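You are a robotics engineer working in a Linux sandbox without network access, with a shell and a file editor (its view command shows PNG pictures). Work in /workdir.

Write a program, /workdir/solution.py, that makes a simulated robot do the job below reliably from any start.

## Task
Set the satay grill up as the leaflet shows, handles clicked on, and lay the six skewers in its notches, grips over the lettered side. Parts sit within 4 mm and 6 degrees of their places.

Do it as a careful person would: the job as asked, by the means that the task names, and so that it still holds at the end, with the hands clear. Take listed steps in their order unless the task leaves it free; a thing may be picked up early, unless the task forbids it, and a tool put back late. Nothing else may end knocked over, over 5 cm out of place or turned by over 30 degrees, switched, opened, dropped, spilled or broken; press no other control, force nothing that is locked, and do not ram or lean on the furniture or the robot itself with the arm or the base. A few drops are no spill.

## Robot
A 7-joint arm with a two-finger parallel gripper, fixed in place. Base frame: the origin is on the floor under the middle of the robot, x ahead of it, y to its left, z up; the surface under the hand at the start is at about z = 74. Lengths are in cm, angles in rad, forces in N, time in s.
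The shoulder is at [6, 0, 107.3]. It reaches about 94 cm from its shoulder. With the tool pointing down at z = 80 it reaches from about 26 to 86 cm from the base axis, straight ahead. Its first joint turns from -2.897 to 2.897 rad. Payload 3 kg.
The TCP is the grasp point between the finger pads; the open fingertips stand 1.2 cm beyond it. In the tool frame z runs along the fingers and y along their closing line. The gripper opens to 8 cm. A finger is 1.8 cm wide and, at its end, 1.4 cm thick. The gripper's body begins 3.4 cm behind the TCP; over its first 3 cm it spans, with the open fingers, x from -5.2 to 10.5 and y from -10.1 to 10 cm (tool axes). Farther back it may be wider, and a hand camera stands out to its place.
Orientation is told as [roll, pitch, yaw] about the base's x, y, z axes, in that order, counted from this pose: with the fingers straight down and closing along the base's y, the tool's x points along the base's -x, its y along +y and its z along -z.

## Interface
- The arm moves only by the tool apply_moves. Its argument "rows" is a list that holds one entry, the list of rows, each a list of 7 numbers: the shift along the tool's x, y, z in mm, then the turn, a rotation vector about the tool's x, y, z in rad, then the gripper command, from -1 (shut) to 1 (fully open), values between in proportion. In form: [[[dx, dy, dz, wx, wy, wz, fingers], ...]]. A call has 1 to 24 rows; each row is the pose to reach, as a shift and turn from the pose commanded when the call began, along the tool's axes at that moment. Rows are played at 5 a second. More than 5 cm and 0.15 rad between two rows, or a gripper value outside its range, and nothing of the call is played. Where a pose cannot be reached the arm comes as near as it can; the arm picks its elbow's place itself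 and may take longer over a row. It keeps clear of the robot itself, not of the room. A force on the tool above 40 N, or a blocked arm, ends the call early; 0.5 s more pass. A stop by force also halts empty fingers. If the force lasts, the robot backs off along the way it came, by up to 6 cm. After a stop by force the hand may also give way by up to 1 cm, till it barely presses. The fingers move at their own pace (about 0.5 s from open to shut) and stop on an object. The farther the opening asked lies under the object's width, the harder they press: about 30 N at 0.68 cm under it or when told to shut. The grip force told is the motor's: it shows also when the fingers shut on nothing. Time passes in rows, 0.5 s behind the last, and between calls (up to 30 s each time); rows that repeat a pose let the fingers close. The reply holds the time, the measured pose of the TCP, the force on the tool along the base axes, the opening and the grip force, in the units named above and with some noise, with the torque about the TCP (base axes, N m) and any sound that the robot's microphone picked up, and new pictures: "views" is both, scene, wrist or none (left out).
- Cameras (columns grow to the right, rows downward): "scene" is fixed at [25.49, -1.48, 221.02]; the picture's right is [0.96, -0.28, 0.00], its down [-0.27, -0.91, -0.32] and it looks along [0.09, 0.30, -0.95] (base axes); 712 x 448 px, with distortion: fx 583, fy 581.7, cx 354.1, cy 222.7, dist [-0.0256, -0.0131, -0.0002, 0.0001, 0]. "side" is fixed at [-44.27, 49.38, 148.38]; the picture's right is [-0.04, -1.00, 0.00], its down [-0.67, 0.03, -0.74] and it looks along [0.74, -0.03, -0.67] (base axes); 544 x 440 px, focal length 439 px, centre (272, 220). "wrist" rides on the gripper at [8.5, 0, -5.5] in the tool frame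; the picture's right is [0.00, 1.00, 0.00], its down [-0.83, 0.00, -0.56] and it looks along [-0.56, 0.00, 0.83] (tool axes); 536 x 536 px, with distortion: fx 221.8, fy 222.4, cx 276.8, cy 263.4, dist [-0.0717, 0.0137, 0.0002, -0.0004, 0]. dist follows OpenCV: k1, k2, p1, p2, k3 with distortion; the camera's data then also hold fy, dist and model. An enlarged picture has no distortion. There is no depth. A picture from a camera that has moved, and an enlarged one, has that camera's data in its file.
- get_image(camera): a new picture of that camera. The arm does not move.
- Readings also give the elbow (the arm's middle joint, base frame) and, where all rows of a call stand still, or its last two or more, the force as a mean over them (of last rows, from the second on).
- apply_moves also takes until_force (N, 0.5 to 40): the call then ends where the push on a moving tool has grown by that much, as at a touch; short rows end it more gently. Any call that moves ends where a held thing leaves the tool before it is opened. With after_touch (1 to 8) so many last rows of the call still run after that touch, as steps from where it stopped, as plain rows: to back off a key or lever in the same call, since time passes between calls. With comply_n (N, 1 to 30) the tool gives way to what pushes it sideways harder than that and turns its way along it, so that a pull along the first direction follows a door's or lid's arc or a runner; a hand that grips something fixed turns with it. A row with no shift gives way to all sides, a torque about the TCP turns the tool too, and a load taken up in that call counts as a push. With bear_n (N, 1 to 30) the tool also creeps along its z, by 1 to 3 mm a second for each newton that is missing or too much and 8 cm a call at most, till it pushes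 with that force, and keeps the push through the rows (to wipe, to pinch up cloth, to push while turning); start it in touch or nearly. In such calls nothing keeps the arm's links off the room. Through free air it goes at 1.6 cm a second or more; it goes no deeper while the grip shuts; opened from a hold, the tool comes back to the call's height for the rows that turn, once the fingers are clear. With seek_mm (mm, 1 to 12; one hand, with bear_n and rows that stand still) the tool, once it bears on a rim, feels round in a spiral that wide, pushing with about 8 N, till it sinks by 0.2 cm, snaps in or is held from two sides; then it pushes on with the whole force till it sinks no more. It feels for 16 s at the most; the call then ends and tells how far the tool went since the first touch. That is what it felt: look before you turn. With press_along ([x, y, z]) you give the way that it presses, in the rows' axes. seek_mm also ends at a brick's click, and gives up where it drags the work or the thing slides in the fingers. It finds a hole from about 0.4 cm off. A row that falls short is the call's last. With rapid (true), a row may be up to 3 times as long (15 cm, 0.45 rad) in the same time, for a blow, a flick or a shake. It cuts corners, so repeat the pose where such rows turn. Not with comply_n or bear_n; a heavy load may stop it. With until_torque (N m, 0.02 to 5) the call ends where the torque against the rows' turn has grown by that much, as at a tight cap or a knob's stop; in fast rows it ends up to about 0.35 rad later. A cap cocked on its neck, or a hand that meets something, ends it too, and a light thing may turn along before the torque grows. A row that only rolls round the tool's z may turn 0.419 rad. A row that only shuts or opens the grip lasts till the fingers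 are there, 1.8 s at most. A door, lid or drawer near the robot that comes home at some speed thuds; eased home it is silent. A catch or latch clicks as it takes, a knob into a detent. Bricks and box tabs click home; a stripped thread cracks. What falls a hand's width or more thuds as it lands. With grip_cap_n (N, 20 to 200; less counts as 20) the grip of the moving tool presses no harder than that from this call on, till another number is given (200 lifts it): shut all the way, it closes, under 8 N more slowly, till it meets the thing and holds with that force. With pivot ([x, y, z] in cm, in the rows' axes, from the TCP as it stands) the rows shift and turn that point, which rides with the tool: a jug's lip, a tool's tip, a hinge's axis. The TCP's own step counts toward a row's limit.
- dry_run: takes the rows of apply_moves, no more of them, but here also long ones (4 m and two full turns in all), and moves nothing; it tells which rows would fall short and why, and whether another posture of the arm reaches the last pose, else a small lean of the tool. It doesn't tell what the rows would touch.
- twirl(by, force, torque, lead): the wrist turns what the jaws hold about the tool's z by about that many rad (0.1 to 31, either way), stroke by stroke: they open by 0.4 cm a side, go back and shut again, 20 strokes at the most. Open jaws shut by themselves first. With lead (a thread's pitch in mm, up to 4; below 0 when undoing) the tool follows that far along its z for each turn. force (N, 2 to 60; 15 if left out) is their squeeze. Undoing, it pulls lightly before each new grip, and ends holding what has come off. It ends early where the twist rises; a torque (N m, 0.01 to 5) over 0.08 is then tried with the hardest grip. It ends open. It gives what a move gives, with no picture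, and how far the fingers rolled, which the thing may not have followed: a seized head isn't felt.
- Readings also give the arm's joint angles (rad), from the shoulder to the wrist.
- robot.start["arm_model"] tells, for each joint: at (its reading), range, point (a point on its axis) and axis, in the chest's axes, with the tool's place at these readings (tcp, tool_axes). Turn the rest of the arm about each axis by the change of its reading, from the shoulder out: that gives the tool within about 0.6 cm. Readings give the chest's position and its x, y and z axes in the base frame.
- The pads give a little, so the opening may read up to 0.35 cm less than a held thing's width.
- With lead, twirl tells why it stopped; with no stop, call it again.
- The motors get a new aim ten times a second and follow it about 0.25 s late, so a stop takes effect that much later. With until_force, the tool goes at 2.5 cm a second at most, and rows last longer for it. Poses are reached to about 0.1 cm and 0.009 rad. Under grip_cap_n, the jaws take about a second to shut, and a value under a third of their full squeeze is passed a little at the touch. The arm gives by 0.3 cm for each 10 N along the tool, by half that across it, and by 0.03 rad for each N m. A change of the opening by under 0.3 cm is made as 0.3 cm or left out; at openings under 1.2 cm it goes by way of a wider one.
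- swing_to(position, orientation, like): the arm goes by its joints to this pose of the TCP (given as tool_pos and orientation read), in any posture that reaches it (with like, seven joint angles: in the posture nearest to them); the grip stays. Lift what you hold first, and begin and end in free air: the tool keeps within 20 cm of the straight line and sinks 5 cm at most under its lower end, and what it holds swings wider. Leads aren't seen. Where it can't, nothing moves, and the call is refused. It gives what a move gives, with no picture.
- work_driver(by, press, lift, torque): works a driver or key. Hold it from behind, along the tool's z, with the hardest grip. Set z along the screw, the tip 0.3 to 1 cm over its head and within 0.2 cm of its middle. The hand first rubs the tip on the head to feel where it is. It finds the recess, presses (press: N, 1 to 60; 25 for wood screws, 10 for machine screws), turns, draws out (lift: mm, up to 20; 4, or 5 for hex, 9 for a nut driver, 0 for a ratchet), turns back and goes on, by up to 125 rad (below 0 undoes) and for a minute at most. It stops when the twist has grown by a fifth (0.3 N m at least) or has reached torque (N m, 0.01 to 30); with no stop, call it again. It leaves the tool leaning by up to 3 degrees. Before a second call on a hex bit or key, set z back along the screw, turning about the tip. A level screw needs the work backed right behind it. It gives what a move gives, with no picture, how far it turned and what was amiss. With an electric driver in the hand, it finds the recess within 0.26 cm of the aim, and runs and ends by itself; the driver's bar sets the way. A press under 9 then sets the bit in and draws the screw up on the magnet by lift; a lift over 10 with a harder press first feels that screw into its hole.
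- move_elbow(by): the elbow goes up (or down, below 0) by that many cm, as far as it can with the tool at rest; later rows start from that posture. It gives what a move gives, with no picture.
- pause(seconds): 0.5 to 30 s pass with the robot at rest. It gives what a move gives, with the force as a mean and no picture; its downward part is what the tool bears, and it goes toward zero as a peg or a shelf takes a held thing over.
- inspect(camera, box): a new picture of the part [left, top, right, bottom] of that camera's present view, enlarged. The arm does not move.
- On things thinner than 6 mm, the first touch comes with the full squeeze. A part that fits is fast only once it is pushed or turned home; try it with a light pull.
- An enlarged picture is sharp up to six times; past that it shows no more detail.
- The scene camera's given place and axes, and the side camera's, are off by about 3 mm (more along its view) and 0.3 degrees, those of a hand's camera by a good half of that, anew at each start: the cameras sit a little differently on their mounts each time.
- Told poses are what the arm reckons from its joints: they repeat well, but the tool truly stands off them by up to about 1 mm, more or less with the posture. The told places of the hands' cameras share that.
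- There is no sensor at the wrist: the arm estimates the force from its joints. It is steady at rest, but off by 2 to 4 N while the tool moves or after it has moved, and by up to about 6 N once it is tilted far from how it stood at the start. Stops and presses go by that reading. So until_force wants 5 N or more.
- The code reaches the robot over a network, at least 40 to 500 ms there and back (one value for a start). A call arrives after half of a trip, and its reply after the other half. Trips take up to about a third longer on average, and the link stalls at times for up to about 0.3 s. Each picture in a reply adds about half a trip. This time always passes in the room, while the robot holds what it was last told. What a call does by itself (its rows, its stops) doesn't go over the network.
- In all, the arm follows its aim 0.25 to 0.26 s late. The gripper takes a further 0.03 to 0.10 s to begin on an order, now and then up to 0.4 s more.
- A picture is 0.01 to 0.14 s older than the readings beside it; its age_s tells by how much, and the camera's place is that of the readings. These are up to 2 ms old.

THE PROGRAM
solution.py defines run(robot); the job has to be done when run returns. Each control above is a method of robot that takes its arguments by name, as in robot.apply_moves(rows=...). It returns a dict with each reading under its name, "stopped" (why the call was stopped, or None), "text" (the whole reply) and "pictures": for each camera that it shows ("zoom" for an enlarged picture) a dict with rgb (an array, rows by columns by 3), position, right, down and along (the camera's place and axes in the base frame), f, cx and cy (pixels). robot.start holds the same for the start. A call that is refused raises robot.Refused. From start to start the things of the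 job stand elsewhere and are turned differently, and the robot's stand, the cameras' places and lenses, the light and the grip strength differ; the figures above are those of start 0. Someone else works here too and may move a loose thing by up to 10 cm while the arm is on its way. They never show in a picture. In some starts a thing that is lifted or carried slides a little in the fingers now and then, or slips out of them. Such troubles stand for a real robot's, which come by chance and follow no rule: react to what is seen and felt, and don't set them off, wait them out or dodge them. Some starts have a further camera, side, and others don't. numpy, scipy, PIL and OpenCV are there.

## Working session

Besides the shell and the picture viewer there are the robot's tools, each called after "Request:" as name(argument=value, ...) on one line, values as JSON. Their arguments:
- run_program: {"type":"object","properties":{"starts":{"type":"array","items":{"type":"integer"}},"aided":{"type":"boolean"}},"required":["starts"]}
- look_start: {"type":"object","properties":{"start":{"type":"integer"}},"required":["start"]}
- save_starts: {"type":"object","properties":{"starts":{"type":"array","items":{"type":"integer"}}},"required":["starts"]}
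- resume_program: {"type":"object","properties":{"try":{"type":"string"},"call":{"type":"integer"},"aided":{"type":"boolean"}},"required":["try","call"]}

Start 0 reads:
time: 0.0
tool_pos: [38.97, 39.89, 110.3]
orientation: [0.0, 0.0, 0.0]
force: [0.0, 0.0, 0.0]
wrist_torque: [0.0, 0.0, 0.0]
opening: 8.0
finger_force: 0.1
joint angles: [0.866, -0.113, 0.014, 2.117, 0.002, 1.136, 0.88]
elbow: [8.9, 3.59, 139.6]
chest position: [-0.01, 0.01, 107.29]
chest axes: [[1.0, 0.0, 0.0], [0.0, 1.0, 0.0], [0.0, 0.0, 1.0]]
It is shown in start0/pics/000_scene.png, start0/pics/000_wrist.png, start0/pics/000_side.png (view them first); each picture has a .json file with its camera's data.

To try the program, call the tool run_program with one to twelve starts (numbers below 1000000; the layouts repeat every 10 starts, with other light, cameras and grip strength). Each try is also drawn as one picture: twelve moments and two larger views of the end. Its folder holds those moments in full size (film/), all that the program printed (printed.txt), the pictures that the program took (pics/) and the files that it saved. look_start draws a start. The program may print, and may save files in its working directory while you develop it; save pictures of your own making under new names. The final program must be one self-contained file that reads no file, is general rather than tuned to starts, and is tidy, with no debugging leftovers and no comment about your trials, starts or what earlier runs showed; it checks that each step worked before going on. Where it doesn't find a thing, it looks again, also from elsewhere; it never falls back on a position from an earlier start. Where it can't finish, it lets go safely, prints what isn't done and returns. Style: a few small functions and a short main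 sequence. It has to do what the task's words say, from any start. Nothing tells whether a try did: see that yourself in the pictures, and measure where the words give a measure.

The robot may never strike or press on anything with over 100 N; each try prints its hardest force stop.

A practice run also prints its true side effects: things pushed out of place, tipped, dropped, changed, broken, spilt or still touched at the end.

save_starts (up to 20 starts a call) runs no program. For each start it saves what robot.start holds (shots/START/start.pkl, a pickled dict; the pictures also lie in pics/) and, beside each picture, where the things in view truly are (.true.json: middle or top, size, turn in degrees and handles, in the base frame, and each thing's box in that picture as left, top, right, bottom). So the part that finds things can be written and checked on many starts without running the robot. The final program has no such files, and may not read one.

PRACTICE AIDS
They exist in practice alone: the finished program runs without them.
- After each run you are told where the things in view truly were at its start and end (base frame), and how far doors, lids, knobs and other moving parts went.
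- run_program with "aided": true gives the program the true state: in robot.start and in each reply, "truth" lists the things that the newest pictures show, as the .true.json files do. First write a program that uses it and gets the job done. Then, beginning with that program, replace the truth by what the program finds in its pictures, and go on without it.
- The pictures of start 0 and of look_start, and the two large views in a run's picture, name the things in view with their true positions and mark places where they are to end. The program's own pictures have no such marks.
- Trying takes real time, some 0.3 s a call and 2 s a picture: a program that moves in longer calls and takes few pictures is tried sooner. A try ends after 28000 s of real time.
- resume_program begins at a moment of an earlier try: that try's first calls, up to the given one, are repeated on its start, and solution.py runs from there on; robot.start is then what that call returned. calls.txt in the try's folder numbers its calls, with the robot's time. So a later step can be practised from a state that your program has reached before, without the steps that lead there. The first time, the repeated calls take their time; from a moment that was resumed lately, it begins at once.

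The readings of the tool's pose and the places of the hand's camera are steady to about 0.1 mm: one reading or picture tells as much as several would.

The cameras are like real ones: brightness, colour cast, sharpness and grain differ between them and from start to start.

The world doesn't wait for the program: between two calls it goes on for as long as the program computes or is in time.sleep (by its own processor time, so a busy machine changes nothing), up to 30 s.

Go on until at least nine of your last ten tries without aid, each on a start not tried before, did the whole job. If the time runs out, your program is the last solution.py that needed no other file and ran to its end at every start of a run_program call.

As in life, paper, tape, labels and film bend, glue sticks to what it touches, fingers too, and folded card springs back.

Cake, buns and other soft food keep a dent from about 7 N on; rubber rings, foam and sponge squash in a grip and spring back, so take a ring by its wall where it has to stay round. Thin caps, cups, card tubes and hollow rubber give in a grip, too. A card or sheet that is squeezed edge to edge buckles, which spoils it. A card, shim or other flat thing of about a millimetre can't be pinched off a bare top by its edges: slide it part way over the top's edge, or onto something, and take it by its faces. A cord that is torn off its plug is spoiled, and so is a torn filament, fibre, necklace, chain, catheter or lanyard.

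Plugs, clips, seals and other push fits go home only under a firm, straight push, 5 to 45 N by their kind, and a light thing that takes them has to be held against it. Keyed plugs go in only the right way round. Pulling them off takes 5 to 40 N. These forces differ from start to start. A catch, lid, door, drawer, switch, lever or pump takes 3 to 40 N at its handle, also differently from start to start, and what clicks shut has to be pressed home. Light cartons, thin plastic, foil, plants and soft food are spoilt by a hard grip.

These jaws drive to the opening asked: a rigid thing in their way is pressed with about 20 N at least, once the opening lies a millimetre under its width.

```bash
cd /workdir; ls -laR . | head -50; cat start0/pics/*.json; nproc; free -g; python3 -c "import cv2, scipy, numpy, sys; print(cv2.__version__, scipy.__version__, numpy.__version__, sys.version)"
```

```text
.:
total 16
drwxr-xr-x  4 agent agent 4096 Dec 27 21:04 .
drwxr-xr-x 22 root  root  4096 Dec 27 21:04 ..
drwxr-xr-x  2 agent agent 4096 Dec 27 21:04 pics
drwxr-xr-x  3 agent agent 4096 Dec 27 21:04 start0

./pics:
total 8
drwxr-xr-x 2 agent agent 4096 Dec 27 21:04 .
drwxr-xr-x 4 agent agent 4096 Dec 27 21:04 ..

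./start0:
total 12
drwxr-xr-x 3 agent agent 4096 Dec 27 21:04 .
drwxr-xr-x 4 agent agent 4096 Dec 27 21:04 ..
drwxr-xr-x 2 agent agent 4096 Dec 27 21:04 pics

./start0/pics:
total 1292
drwxr-xr-x 2 agent agent   4096 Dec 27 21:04 .
drwxr-xr-x 3 agent agent   4096 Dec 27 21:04 ..
-rw-r--r-- 1 agent agent    276 Jan  1  1970 000_scene.json
-rw-r--r-- 1 agent agent 492058 Jan  1  1970 000_scene.png
-rw-r--r-- 1 agent agent    197 Jan  1  1970 000_side.json
-rw-r--r-- 1 agent agent 365218 Jan  1  1970 000_side.png
-rw-r--r-- 1 agent agent    272 Jan  1  1970 000_wrist.json
-rw-r--r-- 1 agent agent 436942 Jan  1  1970 000_wrist.png
{"position": [25.49, -1.48, 221.02], "right": [0.9592, -0.2827, 0.0], "down": [-0.2681, -0.9094, -0.3179], "along": [0.0899, 0.3049, -0.9481], "f": 583.0, "cx": 354.1, "cy": 222.7, "fy": 581.7, "dist": [-0.0256, -0.0131, -0.0002, 0.0001, 0], "model": "radial", "age_s": 0.076}{"position": [-44.27, 49.38, 148.38], "right": [-0.0413, -0.9991, 0.0], "down": [-0.6742, 0.0279, -0.738], "along": [0.7373, -0.0305, -0.6748], "f": 439.0, "cx": 272.0, "cy": 220.0, "age_s": 0.039}{"position": [30.46, 39.88, 115.8], "right": [0.0001, 1.0, -0.0006], "down": [0.8271, 0.0002, 0.5621], "along": [0.5621, -0.0006, -0.8271], "f": 221.8, "cx": 276.8, "cy": 263.4, "fy": 222.4, "dist": [-0.0717, 0.0137, 0.0002, -0.0004, 0], "model": "radial", "age_s": 0.029}2
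               total        used        free      shared  buff/cache   available
Mem:               3           0           3           0           0           3
Swap:              0           0           0
4.12.0 1.16.1 2.3.5 3.13.15 (main, Aug  5 2026, 12:25:43) [GCC 15.3.0]
```

View /workdir/start0/pics/000_scene.png

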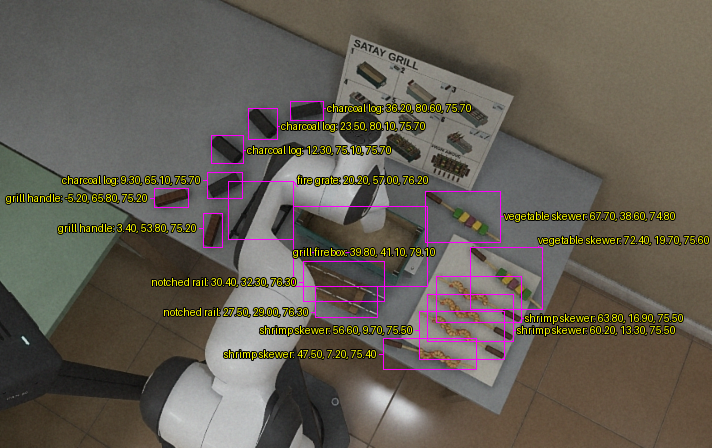

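View /workdir/start0/pics/000_wrist.png

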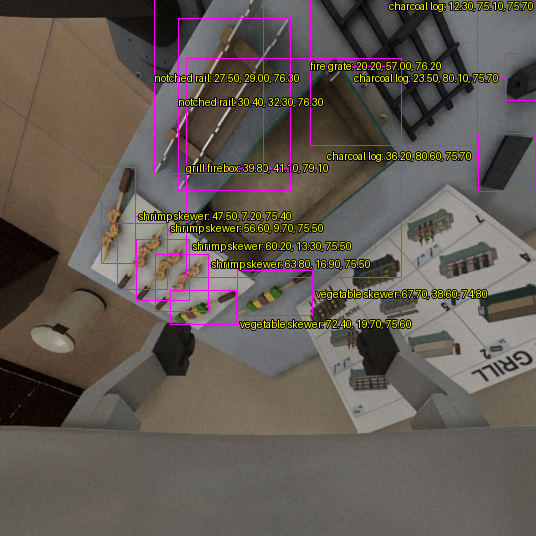

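View /workdir/start0/pics/000_side.png

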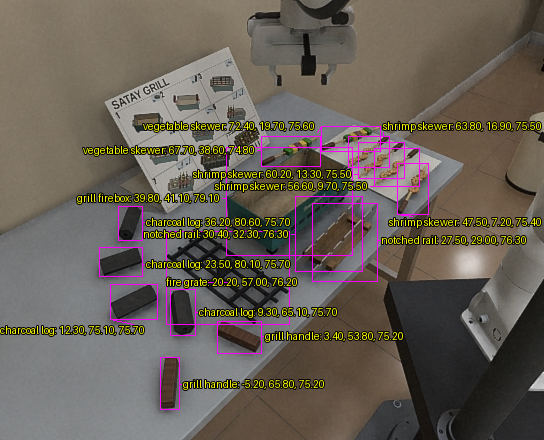

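Request:
save_starts(starts=[0,1,2,3,4,5,6,7,8,9,10,11,12,13,14,15,16,17,18,19])

```text
shots/0: start.pkl, pics/000_scene.true.json, pics/000_wrist.true.json, pics/000_side.true.json
shots/1: start.pkl, pics/000_scene.true.json, pics/000_wrist.true.json, pics/000_side.true.json
shots/2: start.pkl, pics/000_scene.true.json, pics/000_wrist.true.json, pics/000_side.true.json
shots/3: start.pkl, pics/000_scene.true.json, pics/000_wrist.true.json, pics/000_side.true.json
shots/4: start.pkl, pics/000_scene.true.json, pics/000_wrist.true.json, pics/000_side.true.json
shots/5: start.pkl, pics/000_scene.true.json, pics/000_wrist.true.json, pics/000_side.true.json
shots/6: start.pkl, pics/000_scene.true.json, pics/000_wrist.true.json, pics/000_side.true.json
shots/7: start.pkl, pics/000_scene.true.json, pics/000_wrist.true.json, pics/000_side.true.json
shots/8: start.pkl, pics/000_scene.true.json, pics/000_wrist.true.json, pics/000_side.true.json
shots/9: start.pkl, pics/000_scene.true.json, pics/000_wrist.true.json, pics/000_side.true.json
shots/10: start.pkl, pics/000_scene.true.json, pics/000_wrist.true.json, pics/000_side.true.json
shots/11: start.pkl, pics/000_scene.true.json, pics/000_wrist.true.json, pics/000_side.true.json
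shots/12: start.pkl, pics/000_scene.true.json, pics/000_wrist.true.json, pics/000_side.true.json
shots/13: start.pkl, pics/000_scene.true.json, pics/000_wrist.true.json, pics/000_side.true.json
shots/14: start.pkl, pics/000_scene.true.json, pics/000_wrist.true.json, pics/000_side.true.json
shots/15: start.pkl, pics/000_scene.true.json, pics/000_wrist.true.json, pics/000_side.true.json
shots/16: start.pkl, pics/000_scene.true.json, pics/000_wrist.true.json, pics/000_side.true.json
shots/17: start.pkl, pics/000_scene.true.json, pics/000_wrist.true.json, pics/000_side.true.json
shots/18: start.pkl, pics/000_scene.true.json, pics/000_wrist.true.json, pics/000_side.true.json
shots/19: start.pkl, pics/000_scene.true.json, pics/000_wrist.true.json, pics/000_side.true.json
```

Request:
look_start(start=1)

```text
time: 0.0
tool_pos: [46.44, -8.92, 108.49]
orientation: [0.0, -0.002, 0.0]
force: [0.0, 0.0, 0.0]
wrist_torque: [0.0, 0.0, 0.0]
opening: 7.99
finger_force: 0.0
joint angles: [-0.18, -0.419, -0.035, 2.468, -0.016, 1.091, -0.204]
elbow: [0.71, 0.69, 139.51]
chest position: [0.03, -0.01, 107.3]
chest axes: [[1.0, 0.0002, 0.0], [-0.0002, 1.0, 0.0], [0.0, 0.0, 1.0]]
pictures: runs/002_start1/pics/000_scene.png, runs/002_start1/pics/000_wrist.png, runs/002_start1/pics/000_side.png
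```

```bash
cd /workdir; ls shots/0 shots/0/pics; cat shots/0/pics/000_scene.true.json; python3 -c "
import pickle
d=pickle.load(open('shots/0/start.pkl','rb'))
for k,v in d.items():
    if k=='pictures':
        for c,p in v.items():
            print(c,{a:(b if a!='rgb' else b.shape) for a,b in p.items()})
    else: print(k,repr(v))
"
```

```text
shots/0:
pics
start.pkl

shots/0/pics:
000_scene.json
000_scene.png
000_scene.true.json
000_side.json
000_side.png
000_side.true.json
000_wrist.json
000_wrist.png
000_wrist.true.json
{"time_s": 0.0, "things": [{"name": "grill firebox", "centre": [39.8, 41.1, 79.1], "size": [35.0, 14.6, 10.2], "yaw": -46.0, "tilt": 0, "foot_top_z": [74.0, 84.2], "box": [293, 206, 427, 286]}, {"name": "fire grate", "centre": [20.2, 57.0, 76.2], "size": [27.6, 10.8, 4.5], "yaw": 46.0, "tilt": 0, "foot_top_z": [74.0, 78.5], "box": [228, 181, 293, 239]}, {"name": "charcoal log", "centre": [9.3, 65.1, 75.7], "size": [3.9, 8.5, 3.4], "yaw": 103.0, "tilt": 0, "foot_top_z": [74.0, 77.4], "box": [207, 172, 242, 198]}, {"name": "charcoal log", "centre": [36.2, 80.6, 75.7], "size": [3.9, 8.5, 3.4], "yaw": 87.0, "tilt": 0, "foot_top_z": [74.0, 77.4], "box": [290, 101, 323, 120]}, {"name": "charcoal log", "centre": [12.3, 75.1, 75.7], "size": [3.9, 8.5, 3.4], "yaw": -147.0, "tilt": 0, "foot_top_z": [74.0, 77.4], "box": [211, 135, 243, 163]}, {"name": "charcoal log", "centre": [23.5, 80.1, 75.7], "size": [3.9, 8.5, 3.4], "yaw": 25.0, "tilt": 0, "foot_top_z": [74.0, 77.4], "box": [248, 108, 277, 139]}, {"name": "notched rail", "centre": [27.5, 29.0, 76.3], "size": [27.9, 0.3, 3.6], "yaw": -41.0, "tilt": 0, "foot_top_z": [74.5, 78.1], "box": [315, 286, 377, 317]}, {"name": "notched rail", "centre": [30.4, 32.3, 76.3], "size": [27.9, 0.3, 3.6], "yaw": -41.0,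 "tilt": 0, "foot_top_z": [74.5, 78.1], "box": [303, 261, 384, 301]}, {"name": "shrimp skewer", "centre": [47.5, 7.2, 75.4], "size": [3.5, 23.2, 1.4], "yaw": -123.0, "tilt": 15, "foot_top_z": [73.7, 77.1], "box": [383, 338, 476, 369]}, {"name": "vegetable skewer", "centre": [72.4, 19.7, 75.6], "size": [2.8, 23.2, 1.7], "yaw": -150.0, "tilt": 0, "foot_top_z": [74.8, 76.5], "box": [470, 247, 542, 309]}, {"name": "shrimp skewer", "centre": [56.6, 9.7, 75.5], "size": [3.5, 23.2, 1.4], "yaw": 45.0, "tilt": 0, "foot_top_z": [74.8, 76.2], "box": [419, 311, 504, 359]}, {"name": "shrimp skewer", "centre": [60.2, 13.3, 75.5], "size": [3.5, 23.2, 1.4], "yaw": 45.0, "tilt": 0, "foot_top_z": [74.8, 76.2], "box": [427, 294, 513, 341]}, {"name": "vegetable skewer", "centre": [67.7, 38.6, 74.8], "size": [2.8, 23.2, 1.7], "yaw": -143.0, "tilt": 0, "foot_top_z": [74.0, 75.7], "box": [425, 191, 500, 242]}, {"name": "shrimp skewer", "centre": [63.8, 16.9, 75.5], "size": [3.5, 23.2, 1.4], "yaw": 45.0, "tilt": 0, "foot_top_z": [74.8, 76.2], "box": [436, 276, 521, 322]}, {"name": "grill handle", "centre": [-5.2, 65.8, 75.2], "size": [2.2, 8.4, 2.4], "yaw": -88.0, "tilt": 0, "foot_top_z": [74.0, 76.4], "box": [154, 188, 188, 207]}, {"name": "grill handle", "centre": [3.4, 53.8, 75.2], "size": [2.2, 8.4, 2.4], "yaw": 150.0, "tilt": 0, "foot_top_z": [74.0, 76.4], "box": [203, 213, 222, 247]}]}stopped None
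text 'time: 0.0\ntool_pos: [38.97, 39.89, 110.3]\norientation: [0.0, 0.0, 0.0]\nforce: [0.0, 0.0, 0.0]\nwrist_torque: [0.0, 0.0, 0.0]\nopening: 8.0\nfinger_force: 0.1\njoint angles: [0.866, -0.113, 0.014, 2.117, 0.002, 1.136, 0.88]\nelbow: [8.9, 3.59, 139.6]\nchest position: [-0.01, 0.01, 107.29]\nchest axes: [[1.0, 0.0, 0.0], [0.0, 1.0, 0.0], [0.0, 0.0, 1.0]]'
time 0.0
tool_pos [38.97, 39.89, 110.3]
orientation [0.0, 0.0, 0.0]
force [0.0, 0.0, 0.0]
wrist_torque [0.0, 0.0, 0.0]
opening 8.0
finger_force 0.1
joint angles [0.866, -0.113, 0.014, 2.117, 0.002, 1.136, 0.88]
elbow [8.9, 3.59, 139.6]
chest position [-0.01, 0.01, 107.29]
chest axes [[1.0, 0.0, 0.0], [0.0, 1.0, 0.0], [0.0, 0.0, 1.0]]
scene {'position': array([ 25.49,  -1.48, 221.02]), 'right': array([ 0.9592, -0.2827,  0.    ]), 'down': array([-0.2681, -0.9094, -0.3179]), 'along': array([ 0.0899,  0.3049, -0.9481]), 'f': 583.0, 'cx': 354.1, 'cy': 222.7, 'fy': 581.7, 'dist': array([-0.0256, -0.0131, -0.0002,  0.0001,  0.    ]), 'model': 'radial', 'age_s': 0.076, 'rgb': (448, 712, 3)}
wrist {'position': array([ 30.46,  39.88, 115.8 ]), 'right': array([ 1.e-04,  1.e+00, -6.e-04]), 'down': array([8.271e-01, 2.000e-04, 5.621e-01]), 'along': array([ 5.621e-01, -6.000e-04, -8.271e-01]), 'f': 221.8, 'cx': 276.8, 'cy': 263.4, 'fy': 222.4, 'dist': array([-0.0717,  0.0137,  0.0002, -0.0004,  0.    ]), 'model': 'radial', 'age_s': 0.029, 'rgb': (536, 536, 3)}
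side {'position': array([-44.27,  49.38, 148.38]), 'right': array([-0.0413, -0.9991,  0.    ]), 'down': array([-0.6742,  0.0279, -0.738 ]), 'along': array([ 0.7373, -0.0305, -0.6748]), 'f': 439.0, 'cx': 272.0, 'cy': 220.0, 'age_s': 0.039, 'rgb': (440, 544, 3)}
arm_model {'at': [0.86603, -0.11345, 0.01379, 2.11778, 0.00157, 1.13621, 0.87895], 'range': [[-2.86234, 2.86234], [-1.72788, 1.72788], [-2.86234, 2.86234], [0.10472, 3.03687], [-2.86234, 2.86234], [-0.57596, 3.12414], [-3.64774, 2.07694]], 'point': [[6.0, 0.0, 0.0], [6.0, 0.0, 0.0], [3.68, -2.72, 31.4], [8.91, 3.59, 32.33], [33.34, 33.11, 23.68], [33.34, 33.11, 23.68], [38.96, 39.89, 12.99]], 'axis': [[0.0, 0.0, 1.0], [-0.7618, 0.6479, 0.0], [-0.0733, -0.0862, 0.9936], [-0.7705, 0.6374, -0.0016], [0.5789, 0.6988, -0.4202], [-0.7701, 0.6379, -0.0001], [0.0006, 0.0006, -1.0]], 'slides': [False, False, False, False, False, False, False], 'tcp': [38.97, 39.89, 2.99], 'tool_axes': [[-1.0, 0.0, -0.0006], [0.0, 1.0, 0.0006], [0.0006, 0.0006, -1.0]]}
```

View /workdir/runs/002_start1/pics/000_scene.png

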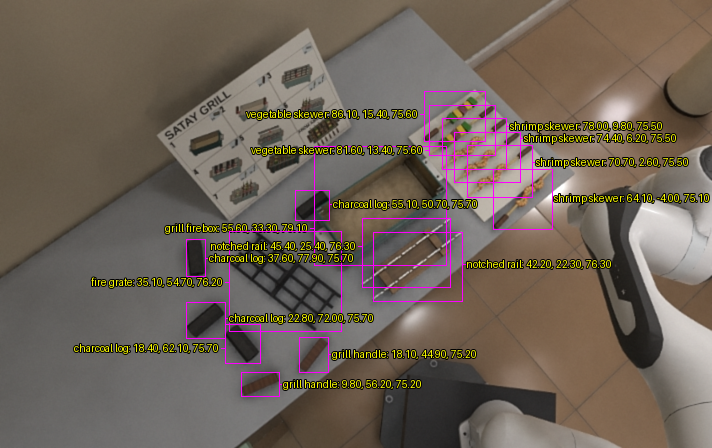

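View /workdir/runs/002_start1/pics/000_side.png

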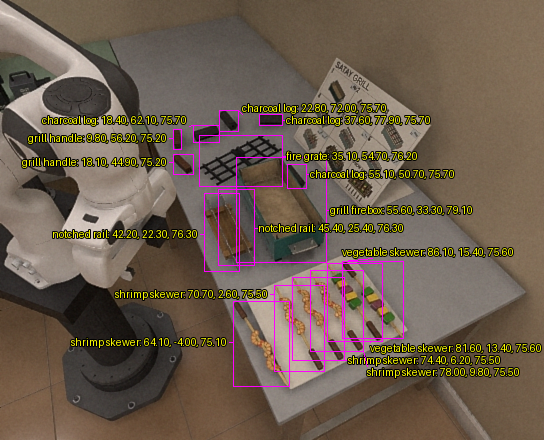

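```bash
cd /workdir; mkdir -p tmp; cat > tmp/mont.py <<'E'
import pickle, numpy as np, cv2, json
ims=[]
for s in range(10):
    d=pickle.load(open(f'shots/{s}/start.pkl','rb'))
    im=d['pictures']['scene']['rgb'][:,:,::-1].copy()
    cv2.putText(im,str(s),(10,30),0,1,(0,255,255),2)
    ims.append(im); print(s,im.shape,d['tool_pos'],d['pictures']['scene']['position'],d['pictures']['scene']['f'],d['pictures']['wrist']['f'],d['pictures']['wrist']['rgb'].shape, list(d['pictures']))
cv2.imwrite('tmp/m1.png',np.vstack([np.hstack(ims[i:i+2]) for i in range(0,6,2)]))
cv2.imwrite('tmp/m2.png',np.vstack([np.hstack(ims[i:i+2]) for i in range(6,10,2)]))
for s in range(20):
    T={}
    for c in ('scene','wrist','side'):
        for t in json.load(open(f'shots/{s}/pics/000_{c}.true.json'))['things']:
            T[(t['name'],tuple(t['centre']))]=t
    print('---',s,len(T))
    if s<12:
      for k in sorted(T):
        t=T[k]; print('  ',t['name'],t['centre'],t['size'],t['yaw'],t['tilt'],t['foot_top_z'])
E
python3 tmp/mont.py
```

```text
0 (448, 712, 3) [38.97, 39.89, 110.3] [ 25.49  -1.48 221.02] 583.0 221.8 (536, 536, 3) ['scene', 'wrist', 'side']
1 (448, 712, 3) [46.44, -8.92, 108.49] [ 17.34  34.95 189.42] 463.7 221.8 (536, 536, 3) ['scene', 'wrist', 'side']
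2 (448, 712, 3) [26.55, 36.24, 101.45] [ 20.83   4.08 224.28] 589.3 221.8 (536, 536, 3) ['scene', 'wrist', 'side']
3 (448, 712, 3) [38.14, 29.96, 104.18] [ 61.68  20.39 193.81] 589.3 221.8 (536, 536, 3) ['scene', 'wrist', 'side']
4 (448, 712, 3) [38.29, 29.9, 106.71] [ 46.8   51.24 192.8 ] 380.0 221.8 (536, 536, 3) ['scene', 'wrist', 'side']
5 (448, 712, 3) [51.08, 2.99, 105.13] [ 61.59  37.81 196.08] 438.6 221.8 (536, 536, 3) ['scene', 'wrist', 'side']
6 (448, 712, 3) [42.63, 29.7, 107.0] [ -9.94  32.18 221.23] 589.3 221.8 (536, 536, 3) ['scene', 'wrist', 'side']
7 (448, 712, 3) [10.12, 44.47, 111.13] [ 26.76  26.77 191.92] 589.3 221.8 (536, 536, 3) ['scene', 'wrist', 'side']
8 (448, 712, 3) [42.17, 23.97, 108.65] [ 29.21  17.03 190.03] 589.3 221.8 (536, 536, 3) ['scene', 'wrist', 'side']
9 (448, 712, 3) [38.35, 9.24, 105.81] [ 24.81  57.27 194.61] 438.2 221.8 (536, 536, 3) ['scene', 'wrist', 'side']
--- 0 16
   charcoal log [9.3, 65.1, 75.7] [3.9, 8.5, 3.4] 103.0 0 [74.0, 77.4]
   charcoal log [12.3, 75.1, 75.7] [3.9, 8.5, 3.4] -147.0 0 [74.0, 77.4]
   charcoal log [23.5, 80.1, 75.7] [3.9, 8.5, 3.4] 25.0 0 [74.0, 77.4]
   charcoal log [36.2, 80.6, 75.7] [3.9, 8.5, 3.4] 87.0 0 [74.0, 77.4]
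   fire grate [20.2, 57.0, 76.2] [27.6, 10.8, 4.5] 46.0 0 [74.0, 78.5]
   grill firebox [39.8, 41.1, 79.1] [35.0, 14.6, 10.2] -46.0 0 [74.0, 84.2]
   grill handle [-5.2, 65.8, 75.2] [2.2, 8.4, 2.4] -88.0 0 [74.0, 76.4]
   grill handle [3.4, 53.8, 75.2] [2.2, 8.4, 2.4] 150.0 0 [74.0, 76.4]
   notched rail [27.5, 29.0, 76.3] [27.9, 0.3, 3.6] -41.0 0 [74.5, 78.1]
   notched rail [30.4, 32.3, 76.3] [27.9, 0.3, 3.6] -41.0 0 [74.5, 78.1]
   shrimp skewer [47.5, 7.2, 75.4] [3.5, 23.2, 1.4] -123.0 15 [73.7, 77.1]
   shrimp skewer [56.6, 9.7, 75.5] [3.5, 23.2, 1.4] 45.0 0 [74.8, 76.2]
   shrimp skewer [60.2, 13.3, 75.5] [3.5, 23.2, 1.4] 45.0 0 [74.8, 76.2]
   shrimp skewer [63.8, 16.9, 75.5] [3.5, 23.2, 1.4] 45.0 0 [74.8, 76.2]
   vegetable skewer [67.7, 38.6, 74.8] [2.8, 23.2, 1.7] -143.0 0 [74.0, 75.7]
   vegetable skewer [72.4, 19.7, 75.6] [2.8, 23.2, 1.7] -150.0 0 [74.8, 76.5]
--- 1 16
   charcoal log [18.4, 62.1, 75.7] [3.9, 8.5, 3.4] -41.0 0 [74.0, 77.4]
   charcoal log [22.8, 72.0, 75.7] [3.9, 8.5, 3.4] 49.0 0 [74.0, 77.4]
   charcoal log [37.6, 77.9, 75.7] [3.9, 8.5, 3.4] -71.0 0 [74.0, 77.4]
   charcoal log [55.1, 50.7, 75.7] [3.9, 8.5, 3.4] -134.0 0 [74.0, 77.4]
   fire grate [35.1, 54.7, 76.2] [27.6, 10.8, 4.5] 60.0 0 [74.0, 78.5]
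   grill firebox [55.6, 33.3, 79.1] [35.0, 14.6, 10.2] -47.0 0 [74.0, 84.2]
   grill handle [9.8, 56.2, 75.2] [2.2, 8.4, 2.4] 31.0 0 [74.0, 76.4]
   grill handle [18.1, 44.9, 75.2] [2.2, 8.4, 2.4] 59.0 0 [74.0, 76.4]
   notched rail [42.2, 22.3, 76.3] [27.9, 0.3, 3.6] -46.0 0 [74.5, 78.1]
   notched rail [45.4, 25.4, 76.3] [27.9, 0.3, 3.6] -46.0 0 [74.5, 78.1]
   shrimp skewer [64.1, -4.0, 75.1] [3.5, 23.2, 1.4] -128.0 21 [73.6, 76.7]
   shrimp skewer [70.7, 2.6, 75.5] [3.5, 23.2, 1.4] 45.0 0 [74.8, 76.2]
   shrimp skewer [74.4, 6.2, 75.5] [3.5, 23.2, 1.4] 45.0 0 [74.8, 76.2]
   shrimp skewer [78.0, 9.8, 75.5] [3.5, 23.2, 1.4] 45.0 0 [74.8, 76.2]
   vegetable skewer [81.6, 13.4, 75.6] [2.8, 23.2, 1.7] 45.0 0 [74.8, 76.5]
   vegetable skewer [86.1, 15.4, 75.6] [2.8, 23.2, 1.7] -132.0 0 [74.8, 76.5]
--- 2 16
   charcoal log [5.3, 55.6, 75.7] [3.9, 8.5, 3.4] -61.0 0 [74.0, 77.4]
   charcoal log [37.4, 74.4, 75.7] [3.9, 8.5, 3.4] -138.0 0 [74.0, 77.4]
   charcoal log [43.1, 79.4, 75.7] [3.9, 8.5, 3.4] -140.0 0 [74.0, 77.4]
   charcoal log [58.0, 48.3, 75.7] [3.9, 8.5, 3.4] 3.0 0 [74.0, 77.4]
   fire grate [28.2, 53.8, 76.2] [27.6, 10.8, 4.5] 49.0 0 [74.0, 78.5]
   grill firebox [46.8, 34.4, 79.1] [35.0, 14.6, 10.2] -51.0 0 [74.0, 84.2]
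   grill handle [16.0, 39.3, 75.2] [2.2, 8.4, 2.4] 79.0 0 [74.0, 76.4]
   grill handle [17.9, 60.5, 75.2] [2.2, 8.4, 2.4] 118.0 0 [74.0, 76.4]
   notched rail [37.1, 17.5, 76.3] [27.9, 0.3, 3.6] -50.0 0 [74.5, 78.1]
   notched rail [40.4, 20.3, 76.3] [27.9, 0.3, 3.6] -50.0 0 [74.5, 78.1]
   shrimp skewer [58.3, -5.4, 75.1] [3.5, 23.2, 1.4] -142.0 22 [73.8, 76.4]
   shrimp skewer [63.8, 2.1, 75.5] [3.5, 23.2, 1.4] 40.0 0 [74.8, 76.2]
   shrimp skewer [67.7, 5.4, 75.5] [3.5, 23.2, 1.4] 40.0 0 [74.8, 76.2]
   shrimp skewer [71.7, 8.7, 75.5] [3.5, 23.2, 1.4] 40.0 0 [74.8, 76.2]
   vegetable skewer [72.2, 37.4, 74.8] [2.8, 23.2, 1.7] -136.0 0 [74.0, 75.7]
   vegetable skewer [75.6, 11.9, 75.6] [2.8, 23.2, 1.7] 40.0 0 [74.8, 76.5]
--- 3 16
   charcoal log [44.5, 60.5, 75.7] [3.9, 8.5, 3.4] -143.0 0 [74.0, 77.4]
   charcoal log [56.3, 57.9, 75.7] [3.9, 8.5, 3.4] -175.0 0 [74.0, 77.4]
   charcoal log [66.7, 57.7, 75.7] [3.9, 8.5, 3.4] 74.0 0 [74.0, 77.4]
   charcoal log [71.4, 32.0, 75.7] [3.9, 8.5, 3.4] 77.0 0 [74.0, 77.4]
   fire grate [53.0, 41.7, 76.2] [27.6, 10.8, 4.5] 0.0 0 [74.0, 78.5]
   grill firebox [52.0, 14.6, 79.1] [35.0, 14.6, 10.2] -92.0 0 [74.0, 84.2]
   grill handle [33.1, 63.1, 75.2] [2.2, 8.4, 2.4] 53.0 0 [74.0, 76.4]
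   grill handle [34.4, 48.6, 75.2] [2.2, 8.4, 2.4] -21.0 0 [74.0, 76.4]
   notched rail [35.3, 18.3, 76.3] [27.9, 0.3, 3.6] -91.0 0 [74.5, 78.1]
   notched rail [39.7, 18.2, 76.3] [27.9, 0.3, 3.6] -91.0 0 [74.5, 78.1]
   shrimp skewer [36.0, -12.8, 75.5] [3.5, 23.2, 1.4] 2.0 0 [74.8, 76.2]
   shrimp skewer [42.3, -18.3, 75.5] [3.5, 23.2, 1.4] -3.0 0 [74.8, 76.2]
   shrimp skewer [47.4, -18.5, 75.5] [3.5, 23.2, 1.4] -3.0 0 [74.8, 76.2]
   shrimp skewer [52.5, -18.7, 75.5] [3.5, 23.2, 1.4] -3.0 0 [74.8, 76.2]
   vegetable skewer [60.3, -21.4, 75.6] [2.8, 23.2, 1.7] 2.0 0 [74.8, 76.5]
   vegetable skewer [69.2, 13.7, 74.8] [2.8, 23.2, 1.7] -163.0 0 [74.0, 75.7]
--- 4 16
   charcoal log [16.9, 55.0, 75.7] [3.9, 8.5, 3.4] -80.0 0 [74.0, 77.4]
   charcoal log [29.2, 50.2, 75.7] [3.9, 8.5, 3.4] -68.0 0 [74.0, 77.4]
   charcoal log [33.5, 63.1, 75.7] [3.9, 8.5, 3.4] 123.0 0 [74.0, 77.4]
   charcoal log [42.0, 71.8, 75.7] [3.9, 8.5, 3.4] -67.0 0 [74.0, 77.4]
   fire grate [37.7, 39.0, 76.2] [27.6, 10.8, 4.5] 48.0 0 [74.0, 78.5]
   grill firebox [58.7, 22.6, 79.1] [35.0, 14.6, 10.2] -41.0 0 [74.0, 84.2]
   grill handle [13.9, 40.1, 75.2] [2.2, 8.4, 2.4] -78.0 0 [74.0, 76.4]
   grill handle [25.9, 24.2, 75.2] [2.2, 8.4, 2.4] -106.0 0 [74.0, 76.4]
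   notched rail [42.2, 8.3, 76.3] [27.9, 0.3, 3.6] -49.0 0 [74.5, 78.1]
   notched rail [45.5, 11.2, 76.3] [27.9, 0.3, 3.6] -49.0 0 [74.5, 78.1]
   shrimp skewer [61.3, -14.3, 75.2] [3.5, 23.2, 1.4] -135.0 29 [73.7, 76.7]
   shrimp skewer [71.8, -12.7, 75.5] [3.5, 23.2, 1.4] 45.0 0 [74.8, 76.2]
   shrimp skewer [75.4, -9.1, 75.5] [3.5, 23.2, 1.4] 45.0 0 [74.8, 76.2]
   shrimp skewer [79.0, -5.5, 75.5] [3.5, 23.2, 1.4] 45.0 0 [74.8, 76.2]
   vegetable skewer [82.6, -1.9, 75.6] [2.8, 23.2, 1.7] 45.0 0 [74.8, 76.5]
   vegetable skewer [86.2, 1.7, 75.6] [2.8, 23.2, 1.7] 45.0 0 [74.8, 76.5]
--- 5 16
   charcoal log [5.0, 70.5, 75.7] [3.9, 8.5, 3.4] -13.0 0 [74.0, 77.4]
   charcoal log [19.4, 74.0, 75.7] [3.9, 8.5, 3.4] -112.0 0 [74.0, 77.4]
   charcoal log [44.1, 78.2, 75.7] [3.9, 8.5, 3.4] -141.0 0 [74.0, 77.4]
   charcoal log [51.2, 59.7, 75.7] [3.9, 8.5, 3.4] -41.0 0 [74.0, 77.4]
   fire grate [31.5, 60.9, 76.2] [27.6, 10.8, 4.5] 46.0 0 [74.0, 78.5]
   grill firebox [47.7, 41.4, 79.1] [35.0, 14.6, 10.2] -40.0 0 [74.0, 84.2]
   grill handle [9.2, 56.0, 75.2] [2.2, 8.4, 2.4] 76.0 0 [74.0, 76.4]
   grill handle [18.1, 43.9, 75.2] [2.2, 8.4, 2.4] 54.0 0 [74.0, 76.4]
   notched rail [33.6, 29.8, 76.3] [27.9, 0.3, 3.6] -44.0 0 [74.5, 78.1]
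   notched rail [36.6, 33.0, 76.3] [27.9, 0.3, 3.6] -44.0 0 [74.5, 78.1]
   shrimp skewer [60.2, 1.9, 75.5] [3.5, 23.2, 1.4] 45.0 0 [74.8, 76.2]
   shrimp skewer [63.8, 5.6, 75.5] [3.5, 23.2, 1.4] 45.0 0 [74.8, 76.2]
   shrimp skewer [67.3, 9.2, 75.5] [3.5, 23.2, 1.4] 45.0 0 [74.8, 76.2]
   shrimp skewer [70.9, 12.8, 75.5] [3.5, 23.2, 1.4] 45.0 0 [74.8, 76.2]
   vegetable skewer [74.5, 16.4, 75.6] [2.8, 23.2, 1.7] 45.0 0 [74.8, 76.5]
   vegetable skewer [82.7, 22.6, 75.4] [2.8, 23.2, 1.7] -103.0 10 [73.8, 76.9]
--- 6 16
   charcoal log [3.5, 70.9, 75.7] [3.9, 8.5, 3.4] -31.0 0 [74.0, 77.4]
   charcoal log [16.2, 75.3, 75.7] [3.9, 8.5, 3.4] -101.0 0 [74.0, 77.4]
   charcoal log [25.2, 83.9, 75.7] [3.9, 8.5, 3.4] 138.0 0 [74.0, 77.4]
   charcoal log [37.6, 74.4, 75.7] [3.9, 8.5, 3.4] -124.0 0 [74.0, 77.4]
   fire grate [22.1, 59.9, 76.2] [27.6, 10.8, 4.5] 45.0 0 [74.0, 78.5]
   grill firebox [41.5, 40.5, 79.1] [35.0, 14.6, 10.2] -42.0 0 [74.0, 84.2]
   grill handle [2.3, 54.5, 75.2] [2.2, 8.4, 2.4] 54.0 0 [74.0, 76.4]
   grill handle [10.6, 44.1, 75.2] [2.2, 8.4, 2.4] 67.0 0 [74.0, 76.4]
   notched rail [26.3, 30.0, 76.3] [27.9, 0.3, 3.6] -47.0 0 [74.5, 78.1]
   notched rail [29.5, 33.0, 76.3] [27.9, 0.3, 3.6] -47.0 0 [74.5, 78.1]
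   shrimp skewer [50.6, 1.2, 75.2] [3.5, 23.2, 1.4] 38.0 23 [73.6, 76.8]
   shrimp skewer [56.7, 8.5, 75.5] [3.5, 23.2, 1.4] 47.0 0 [74.8, 76.2]
   shrimp skewer [60.2, 12.2, 75.5] [3.5, 23.2, 1.4] 47.0 0 [74.8, 76.2]
   shrimp skewer [63.7, 15.9, 75.5] [3.5, 23.2, 1.4] 47.0 0 [74.8, 76.2]
   vegetable skewer [62.1, 40.7, 74.8] [2.8, 23.2, 1.7] -116.0 0 [74.0, 75.7]
   vegetable skewer [67.2, 19.7, 75.6] [2.8, 23.2, 1.7] 47.0 0 [74.8, 76.5]
--- 7 16
   charcoal log [-0.3, 80.8, 75.7] [3.9, 8.5, 3.4] 137.0 0 [74.0, 77.4]
   charcoal log [16.7, 78.6, 75.7] [3.9, 8.5, 3.4] 50.0 0 [74.0, 77.4]
   charcoal log [30.0, 83.1, 75.7] [3.9, 8.5, 3.4] 132.0 0 [74.0, 77.4]
   charcoal log [45.9, 65.3, 75.7] [3.9, 8.5, 3.4] -144.0 0 [74.0, 77.4]
   fire grate [19.9, 65.1, 76.2] [27.6, 10.8, 4.5] 44.0 0 [74.0, 78.5]
   grill firebox [41.3, 49.9, 79.1] [35.0, 14.6, 10.2] -36.0 0 [74.0, 84.2]
   grill handle [2.3, 64.5, 75.2] [2.2, 8.4, 2.4] 83.0 0 [74.0, 76.4]
   grill handle [10.4, 48.2, 75.2] [2.2, 8.4, 2.4] -137.0 0 [74.0, 76.4]
   notched rail [28.7, 35.7, 76.3] [27.9, 0.3, 3.6] -45.0 0 [74.5, 78.1]
   notched rail [31.8, 38.8, 76.3] [27.9, 0.3, 3.6] -45.0 0 [74.5, 78.1]
   shrimp skewer [46.1, 13.1, 74.7] [3.5, 23.2, 1.4] 46.0 0 [74.0, 75.4]
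   shrimp skewer [58.3, 13.1, 75.5] [3.5, 23.2, 1.4] -129.0 0 [74.8, 76.2]
   shrimp skewer [61.7, 21.4, 75.5] [3.5, 23.2, 1.4] 51.0 0 [74.8, 76.2]
   shrimp skewer [64.9, 25.4, 75.5] [3.5, 23.2, 1.4] 51.0 0 [74.8, 76.2]
   vegetable skewer [68.1, 29.4, 75.6] [2.8, 23.2, 1.7] 51.0 0 [74.8, 76.5]
   vegetable skewer [74.7, 31.7, 75.6] [2.8, 23.2, 1.7] -138.0 0 [74.8, 76.5]
--- 8 16
   charcoal log [49.2, 54.1, 75.7] [3.9, 8.5, 3.4] 0.0 0 [74.0, 77.4]
   charcoal log [55.0, 53.1, 75.7] [3.9, 8.5, 3.4] -2.0 0 [74.0, 77.4]
   charcoal log [62.1, 55.5, 75.7] [3.9, 8.5, 3.4] -3.0 0 [74.0, 77.4]
   charcoal log [73.2, 54.8, 75.7] [3.9, 8.5, 3.4] -147.0 0 [74.0, 77.4]
   fire grate [58.0, 41.7, 76.2] [27.6, 10.8, 4.5] 0.0 0 [74.0, 78.5]
   grill firebox [60.0, 15.6, 79.1] [35.0, 14.6, 10.2] -94.0 0 [74.0, 84.2]
   grill handle [40.5, 49.2, 75.2] [2.2, 8.4, 2.4] 1.0 0 [74.0, 76.4]
   grill handle [57.9, 66.7, 75.2] [2.2, 8.4, 2.4] 100.0 0 [74.0, 76.4]
   notched rail [41.4, 18.1, 76.3] [27.9, 0.3, 3.6] -98.0 0 [74.5, 78.1]
   notched rail [45.8, 17.5, 76.3] [27.9, 0.3, 3.6] -98.0 0 [74.5, 78.1]
   shrimp skewer [40.8, -17.7, 75.5] [3.5, 23.2, 1.4] -1.0 0 [74.8, 76.2]
   shrimp skewer [45.9, -17.7, 75.5] [3.5, 23.2, 1.4] -1.0 0 [74.8, 76.2]
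   shrimp skewer [51.0, -17.8, 75.5] [3.5, 23.2, 1.4] -1.0 0 [74.8, 76.2]
   shrimp skewer [56.1, -17.8, 75.5] [3.5, 23.2, 1.4] -1.0 0 [74.8, 76.2]
   vegetable skewer [61.2, -17.9, 75.6] [2.8, 23.2, 1.7] -1.0 0 [74.8, 76.5]
   vegetable skewer [83.1, -12.5, 74.8] [2.8, 23.2, 1.7] 163.0 0 [74.0, 75.7]
--- 9 16
   charcoal log [-11.6, 60.9, 75.7] [3.9, 8.5, 3.4] 38.0 0 [74.0, 77.4]
   charcoal log [-1.9, 75.0, 75.7] [3.9, 8.5, 3.4] 41.0 0 [74.0, 77.4]
   charcoal log [17.1, 80.9, 75.7] [3.9, 8.5, 3.4] -49.0 0 [74.0, 77.4]
   charcoal log [35.2, 78.9, 75.7] [3.9, 8.5, 3.4] 78.0 0 [74.0, 77.4]
   fire grate [15.9, 58.4, 76.2] [27.6, 10.8, 4.5] 41.0 0 [74.0, 78.5]
   grill firebox [39.6, 45.7, 79.1] [35.0, 14.6, 10.2] 137.0 0 [74.0, 84.2]
   grill handle [6.2, 63.3, 75.2] [2.2, 8.4, 2.4] 143.0 0 [74.0, 76.4]
   grill handle [21.5, 41.7, 75.2] [2.2, 8.4, 2.4] -137.0 0 [74.0, 76.4]
   notched rail [23.8, 24.9, 76.3] [27.9, 0.3, 3.6] -44.0 0 [74.5, 78.1]
   notched rail [26.9, 28.0, 76.3] [27.9, 0.3, 3.6] -44.0 0 [74.5, 78.1]
   shrimp skewer [46.9, 5.8, 75.5] [3.5, 23.2, 1.4] 45.0 0 [74.8, 76.2]
   shrimp skewer [50.5, 9.4, 75.5] [3.5, 23.2, 1.4] 45.0 0 [74.8, 76.2]
   shrimp skewer [54.0, 13.0, 75.5] [3.5, 23.2, 1.4] 45.0 0 [74.8, 76.2]
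   shrimp skewer [57.6, 16.7, 75.5] [3.5, 23.2, 1.4] 45.0 0 [74.8, 76.2]
   vegetable skewer [61.2, 20.3, 75.6] [2.8, 23.2, 1.7] 45.0 0 [74.8, 76.5]
   vegetable skewer [75.8, 29.5, 74.9] [2.8, 23.2, 1.7] 101.0 0 [73.9, 75.8]
--- 10 16
   charcoal log [9.3, 65.1, 75.7] [3.9, 8.5, 3.4] 103.0 0 [74.0, 77.4]
   charcoal log [12.3, 75.1, 75.7] [3.9, 8.5, 3.4] -147.0 0 [74.0, 77.4]
   charcoal log [23.5, 80.1, 75.7] [3.9, 8.5, 3.4] 25.0 0 [74.0, 77.4]
   charcoal log [36.2, 80.6, 75.7] [3.9, 8.5, 3.4] 87.0 0 [74.0, 77.4]
   fire grate [20.2, 57.0, 76.2] [27.6, 10.8, 4.5] 46.0 0 [74.0, 78.5]
   grill firebox [39.8, 41.1, 79.1] [35.0, 14.6, 10.2] -46.0 0 [74.0, 84.2]
   grill handle [-5.2, 65.8, 75.2] [2.2, 8.4, 2.4] -88.0 0 [74.0, 76.4]
   grill handle [3.4, 53.8, 75.2] [2.2, 8.4, 2.4] 150.0 0 [74.0, 76.4]
   notched rail [27.5, 29.0, 76.3] [27.9, 0.3, 3.6] -41.0 0 [74.5, 78.1]
   notched rail [30.3, 32.3, 76.3] [27.9, 0.3, 3.6] -41.0 0 [74.5, 78.1]
   shrimp skewer [47.5, 7.2, 75.4] [3.5, 23.2, 1.4] -123.0 15 [73.7, 77.1]
   shrimp skewer [56.6, 9.7, 75.5] [3.5, 23.2, 1.4] 45.0 0 [74.8, 76.2]
   shrimp skewer [60.2, 13.3, 75.5] [3.5, 23.2, 1.4] 45.0 0 [74.8, 76.2]
   shrimp skewer [63.8, 16.9, 75.5] [3.5, 23.2, 1.4] 45.0 0 [74.8, 76.2]
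   vegetable skewer [67.7, 38.6, 74.8] [2.8, 23.2, 1.7] -143.0 0 [74.0, 75.7]
   vegetable skewer [72.4, 19.7, 75.6] [2.8, 23.2, 1.7] -150.0 0 [74.8, 76.5]
--- 11 16
   charcoal log [18.4, 62.1, 75.7] [3.9, 8.5, 3.4] -41.0 0 [74.0, 77.4]
   charcoal log [22.8, 72.0, 75.7] [3.9, 8.5, 3.4] 49.0 0 [74.0, 77.4]
   charcoal log [37.6, 77.8, 75.7] [3.9, 8.5, 3.4] -71.0 0 [74.0, 77.4]
   charcoal log [55.1, 50.7, 75.7] [3.9, 8.5, 3.4] -134.0 0 [74.0, 77.4]
   fire grate [35.1, 54.7, 76.2] [27.6, 10.8, 4.5] 60.0 0 [74.0, 78.5]
   grill firebox [55.6, 33.3, 79.1] [35.0, 14.6, 10.2] -47.0 0 [74.0, 84.2]
   grill handle [9.9, 56.2, 75.2] [2.2, 8.4, 2.4] 31.0 0 [74.0, 76.4]
   grill handle [18.1, 44.9, 75.2] [2.2, 8.4, 2.4] 59.0 0 [74.0, 76.4]
   notched rail [42.3, 22.3, 76.3] [27.9, 0.3, 3.6] -46.0 0 [74.5, 78.1]
   notched rail [45.4, 25.4, 76.3] [27.9, 0.3, 3.6] -46.0 0 [74.5, 78.1]
   shrimp skewer [64.1, -4.0, 75.1] [3.5, 23.2, 1.4] -128.0 21 [73.6, 76.7]
   shrimp skewer [70.7, 2.6, 75.5] [3.5, 23.2, 1.4] 45.0 0 [74.8, 76.2]
   shrimp skewer [74.4, 6.2, 75.5] [3.5, 23.2, 1.4] 45.0 0 [74.8, 76.2]
   shrimp skewer [78.0, 9.8, 75.5] [3.5, 23.2, 1.4] 45.0 0 [74.8, 76.2]
   vegetable skewer [81.6, 13.4, 75.6] [2.8, 23.2, 1.7] 45.0 0 [74.8, 76.5]
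   vegetable skewer [86.1, 15.3, 75.6] [2.8, 23.2, 1.7] -132.0 0 [74.8, 76.5]
--- 12 16
--- 13 16
--- 14 16
--- 15 16
--- 16 16
--- 17 16
--- 18 16
--- 19 16
```

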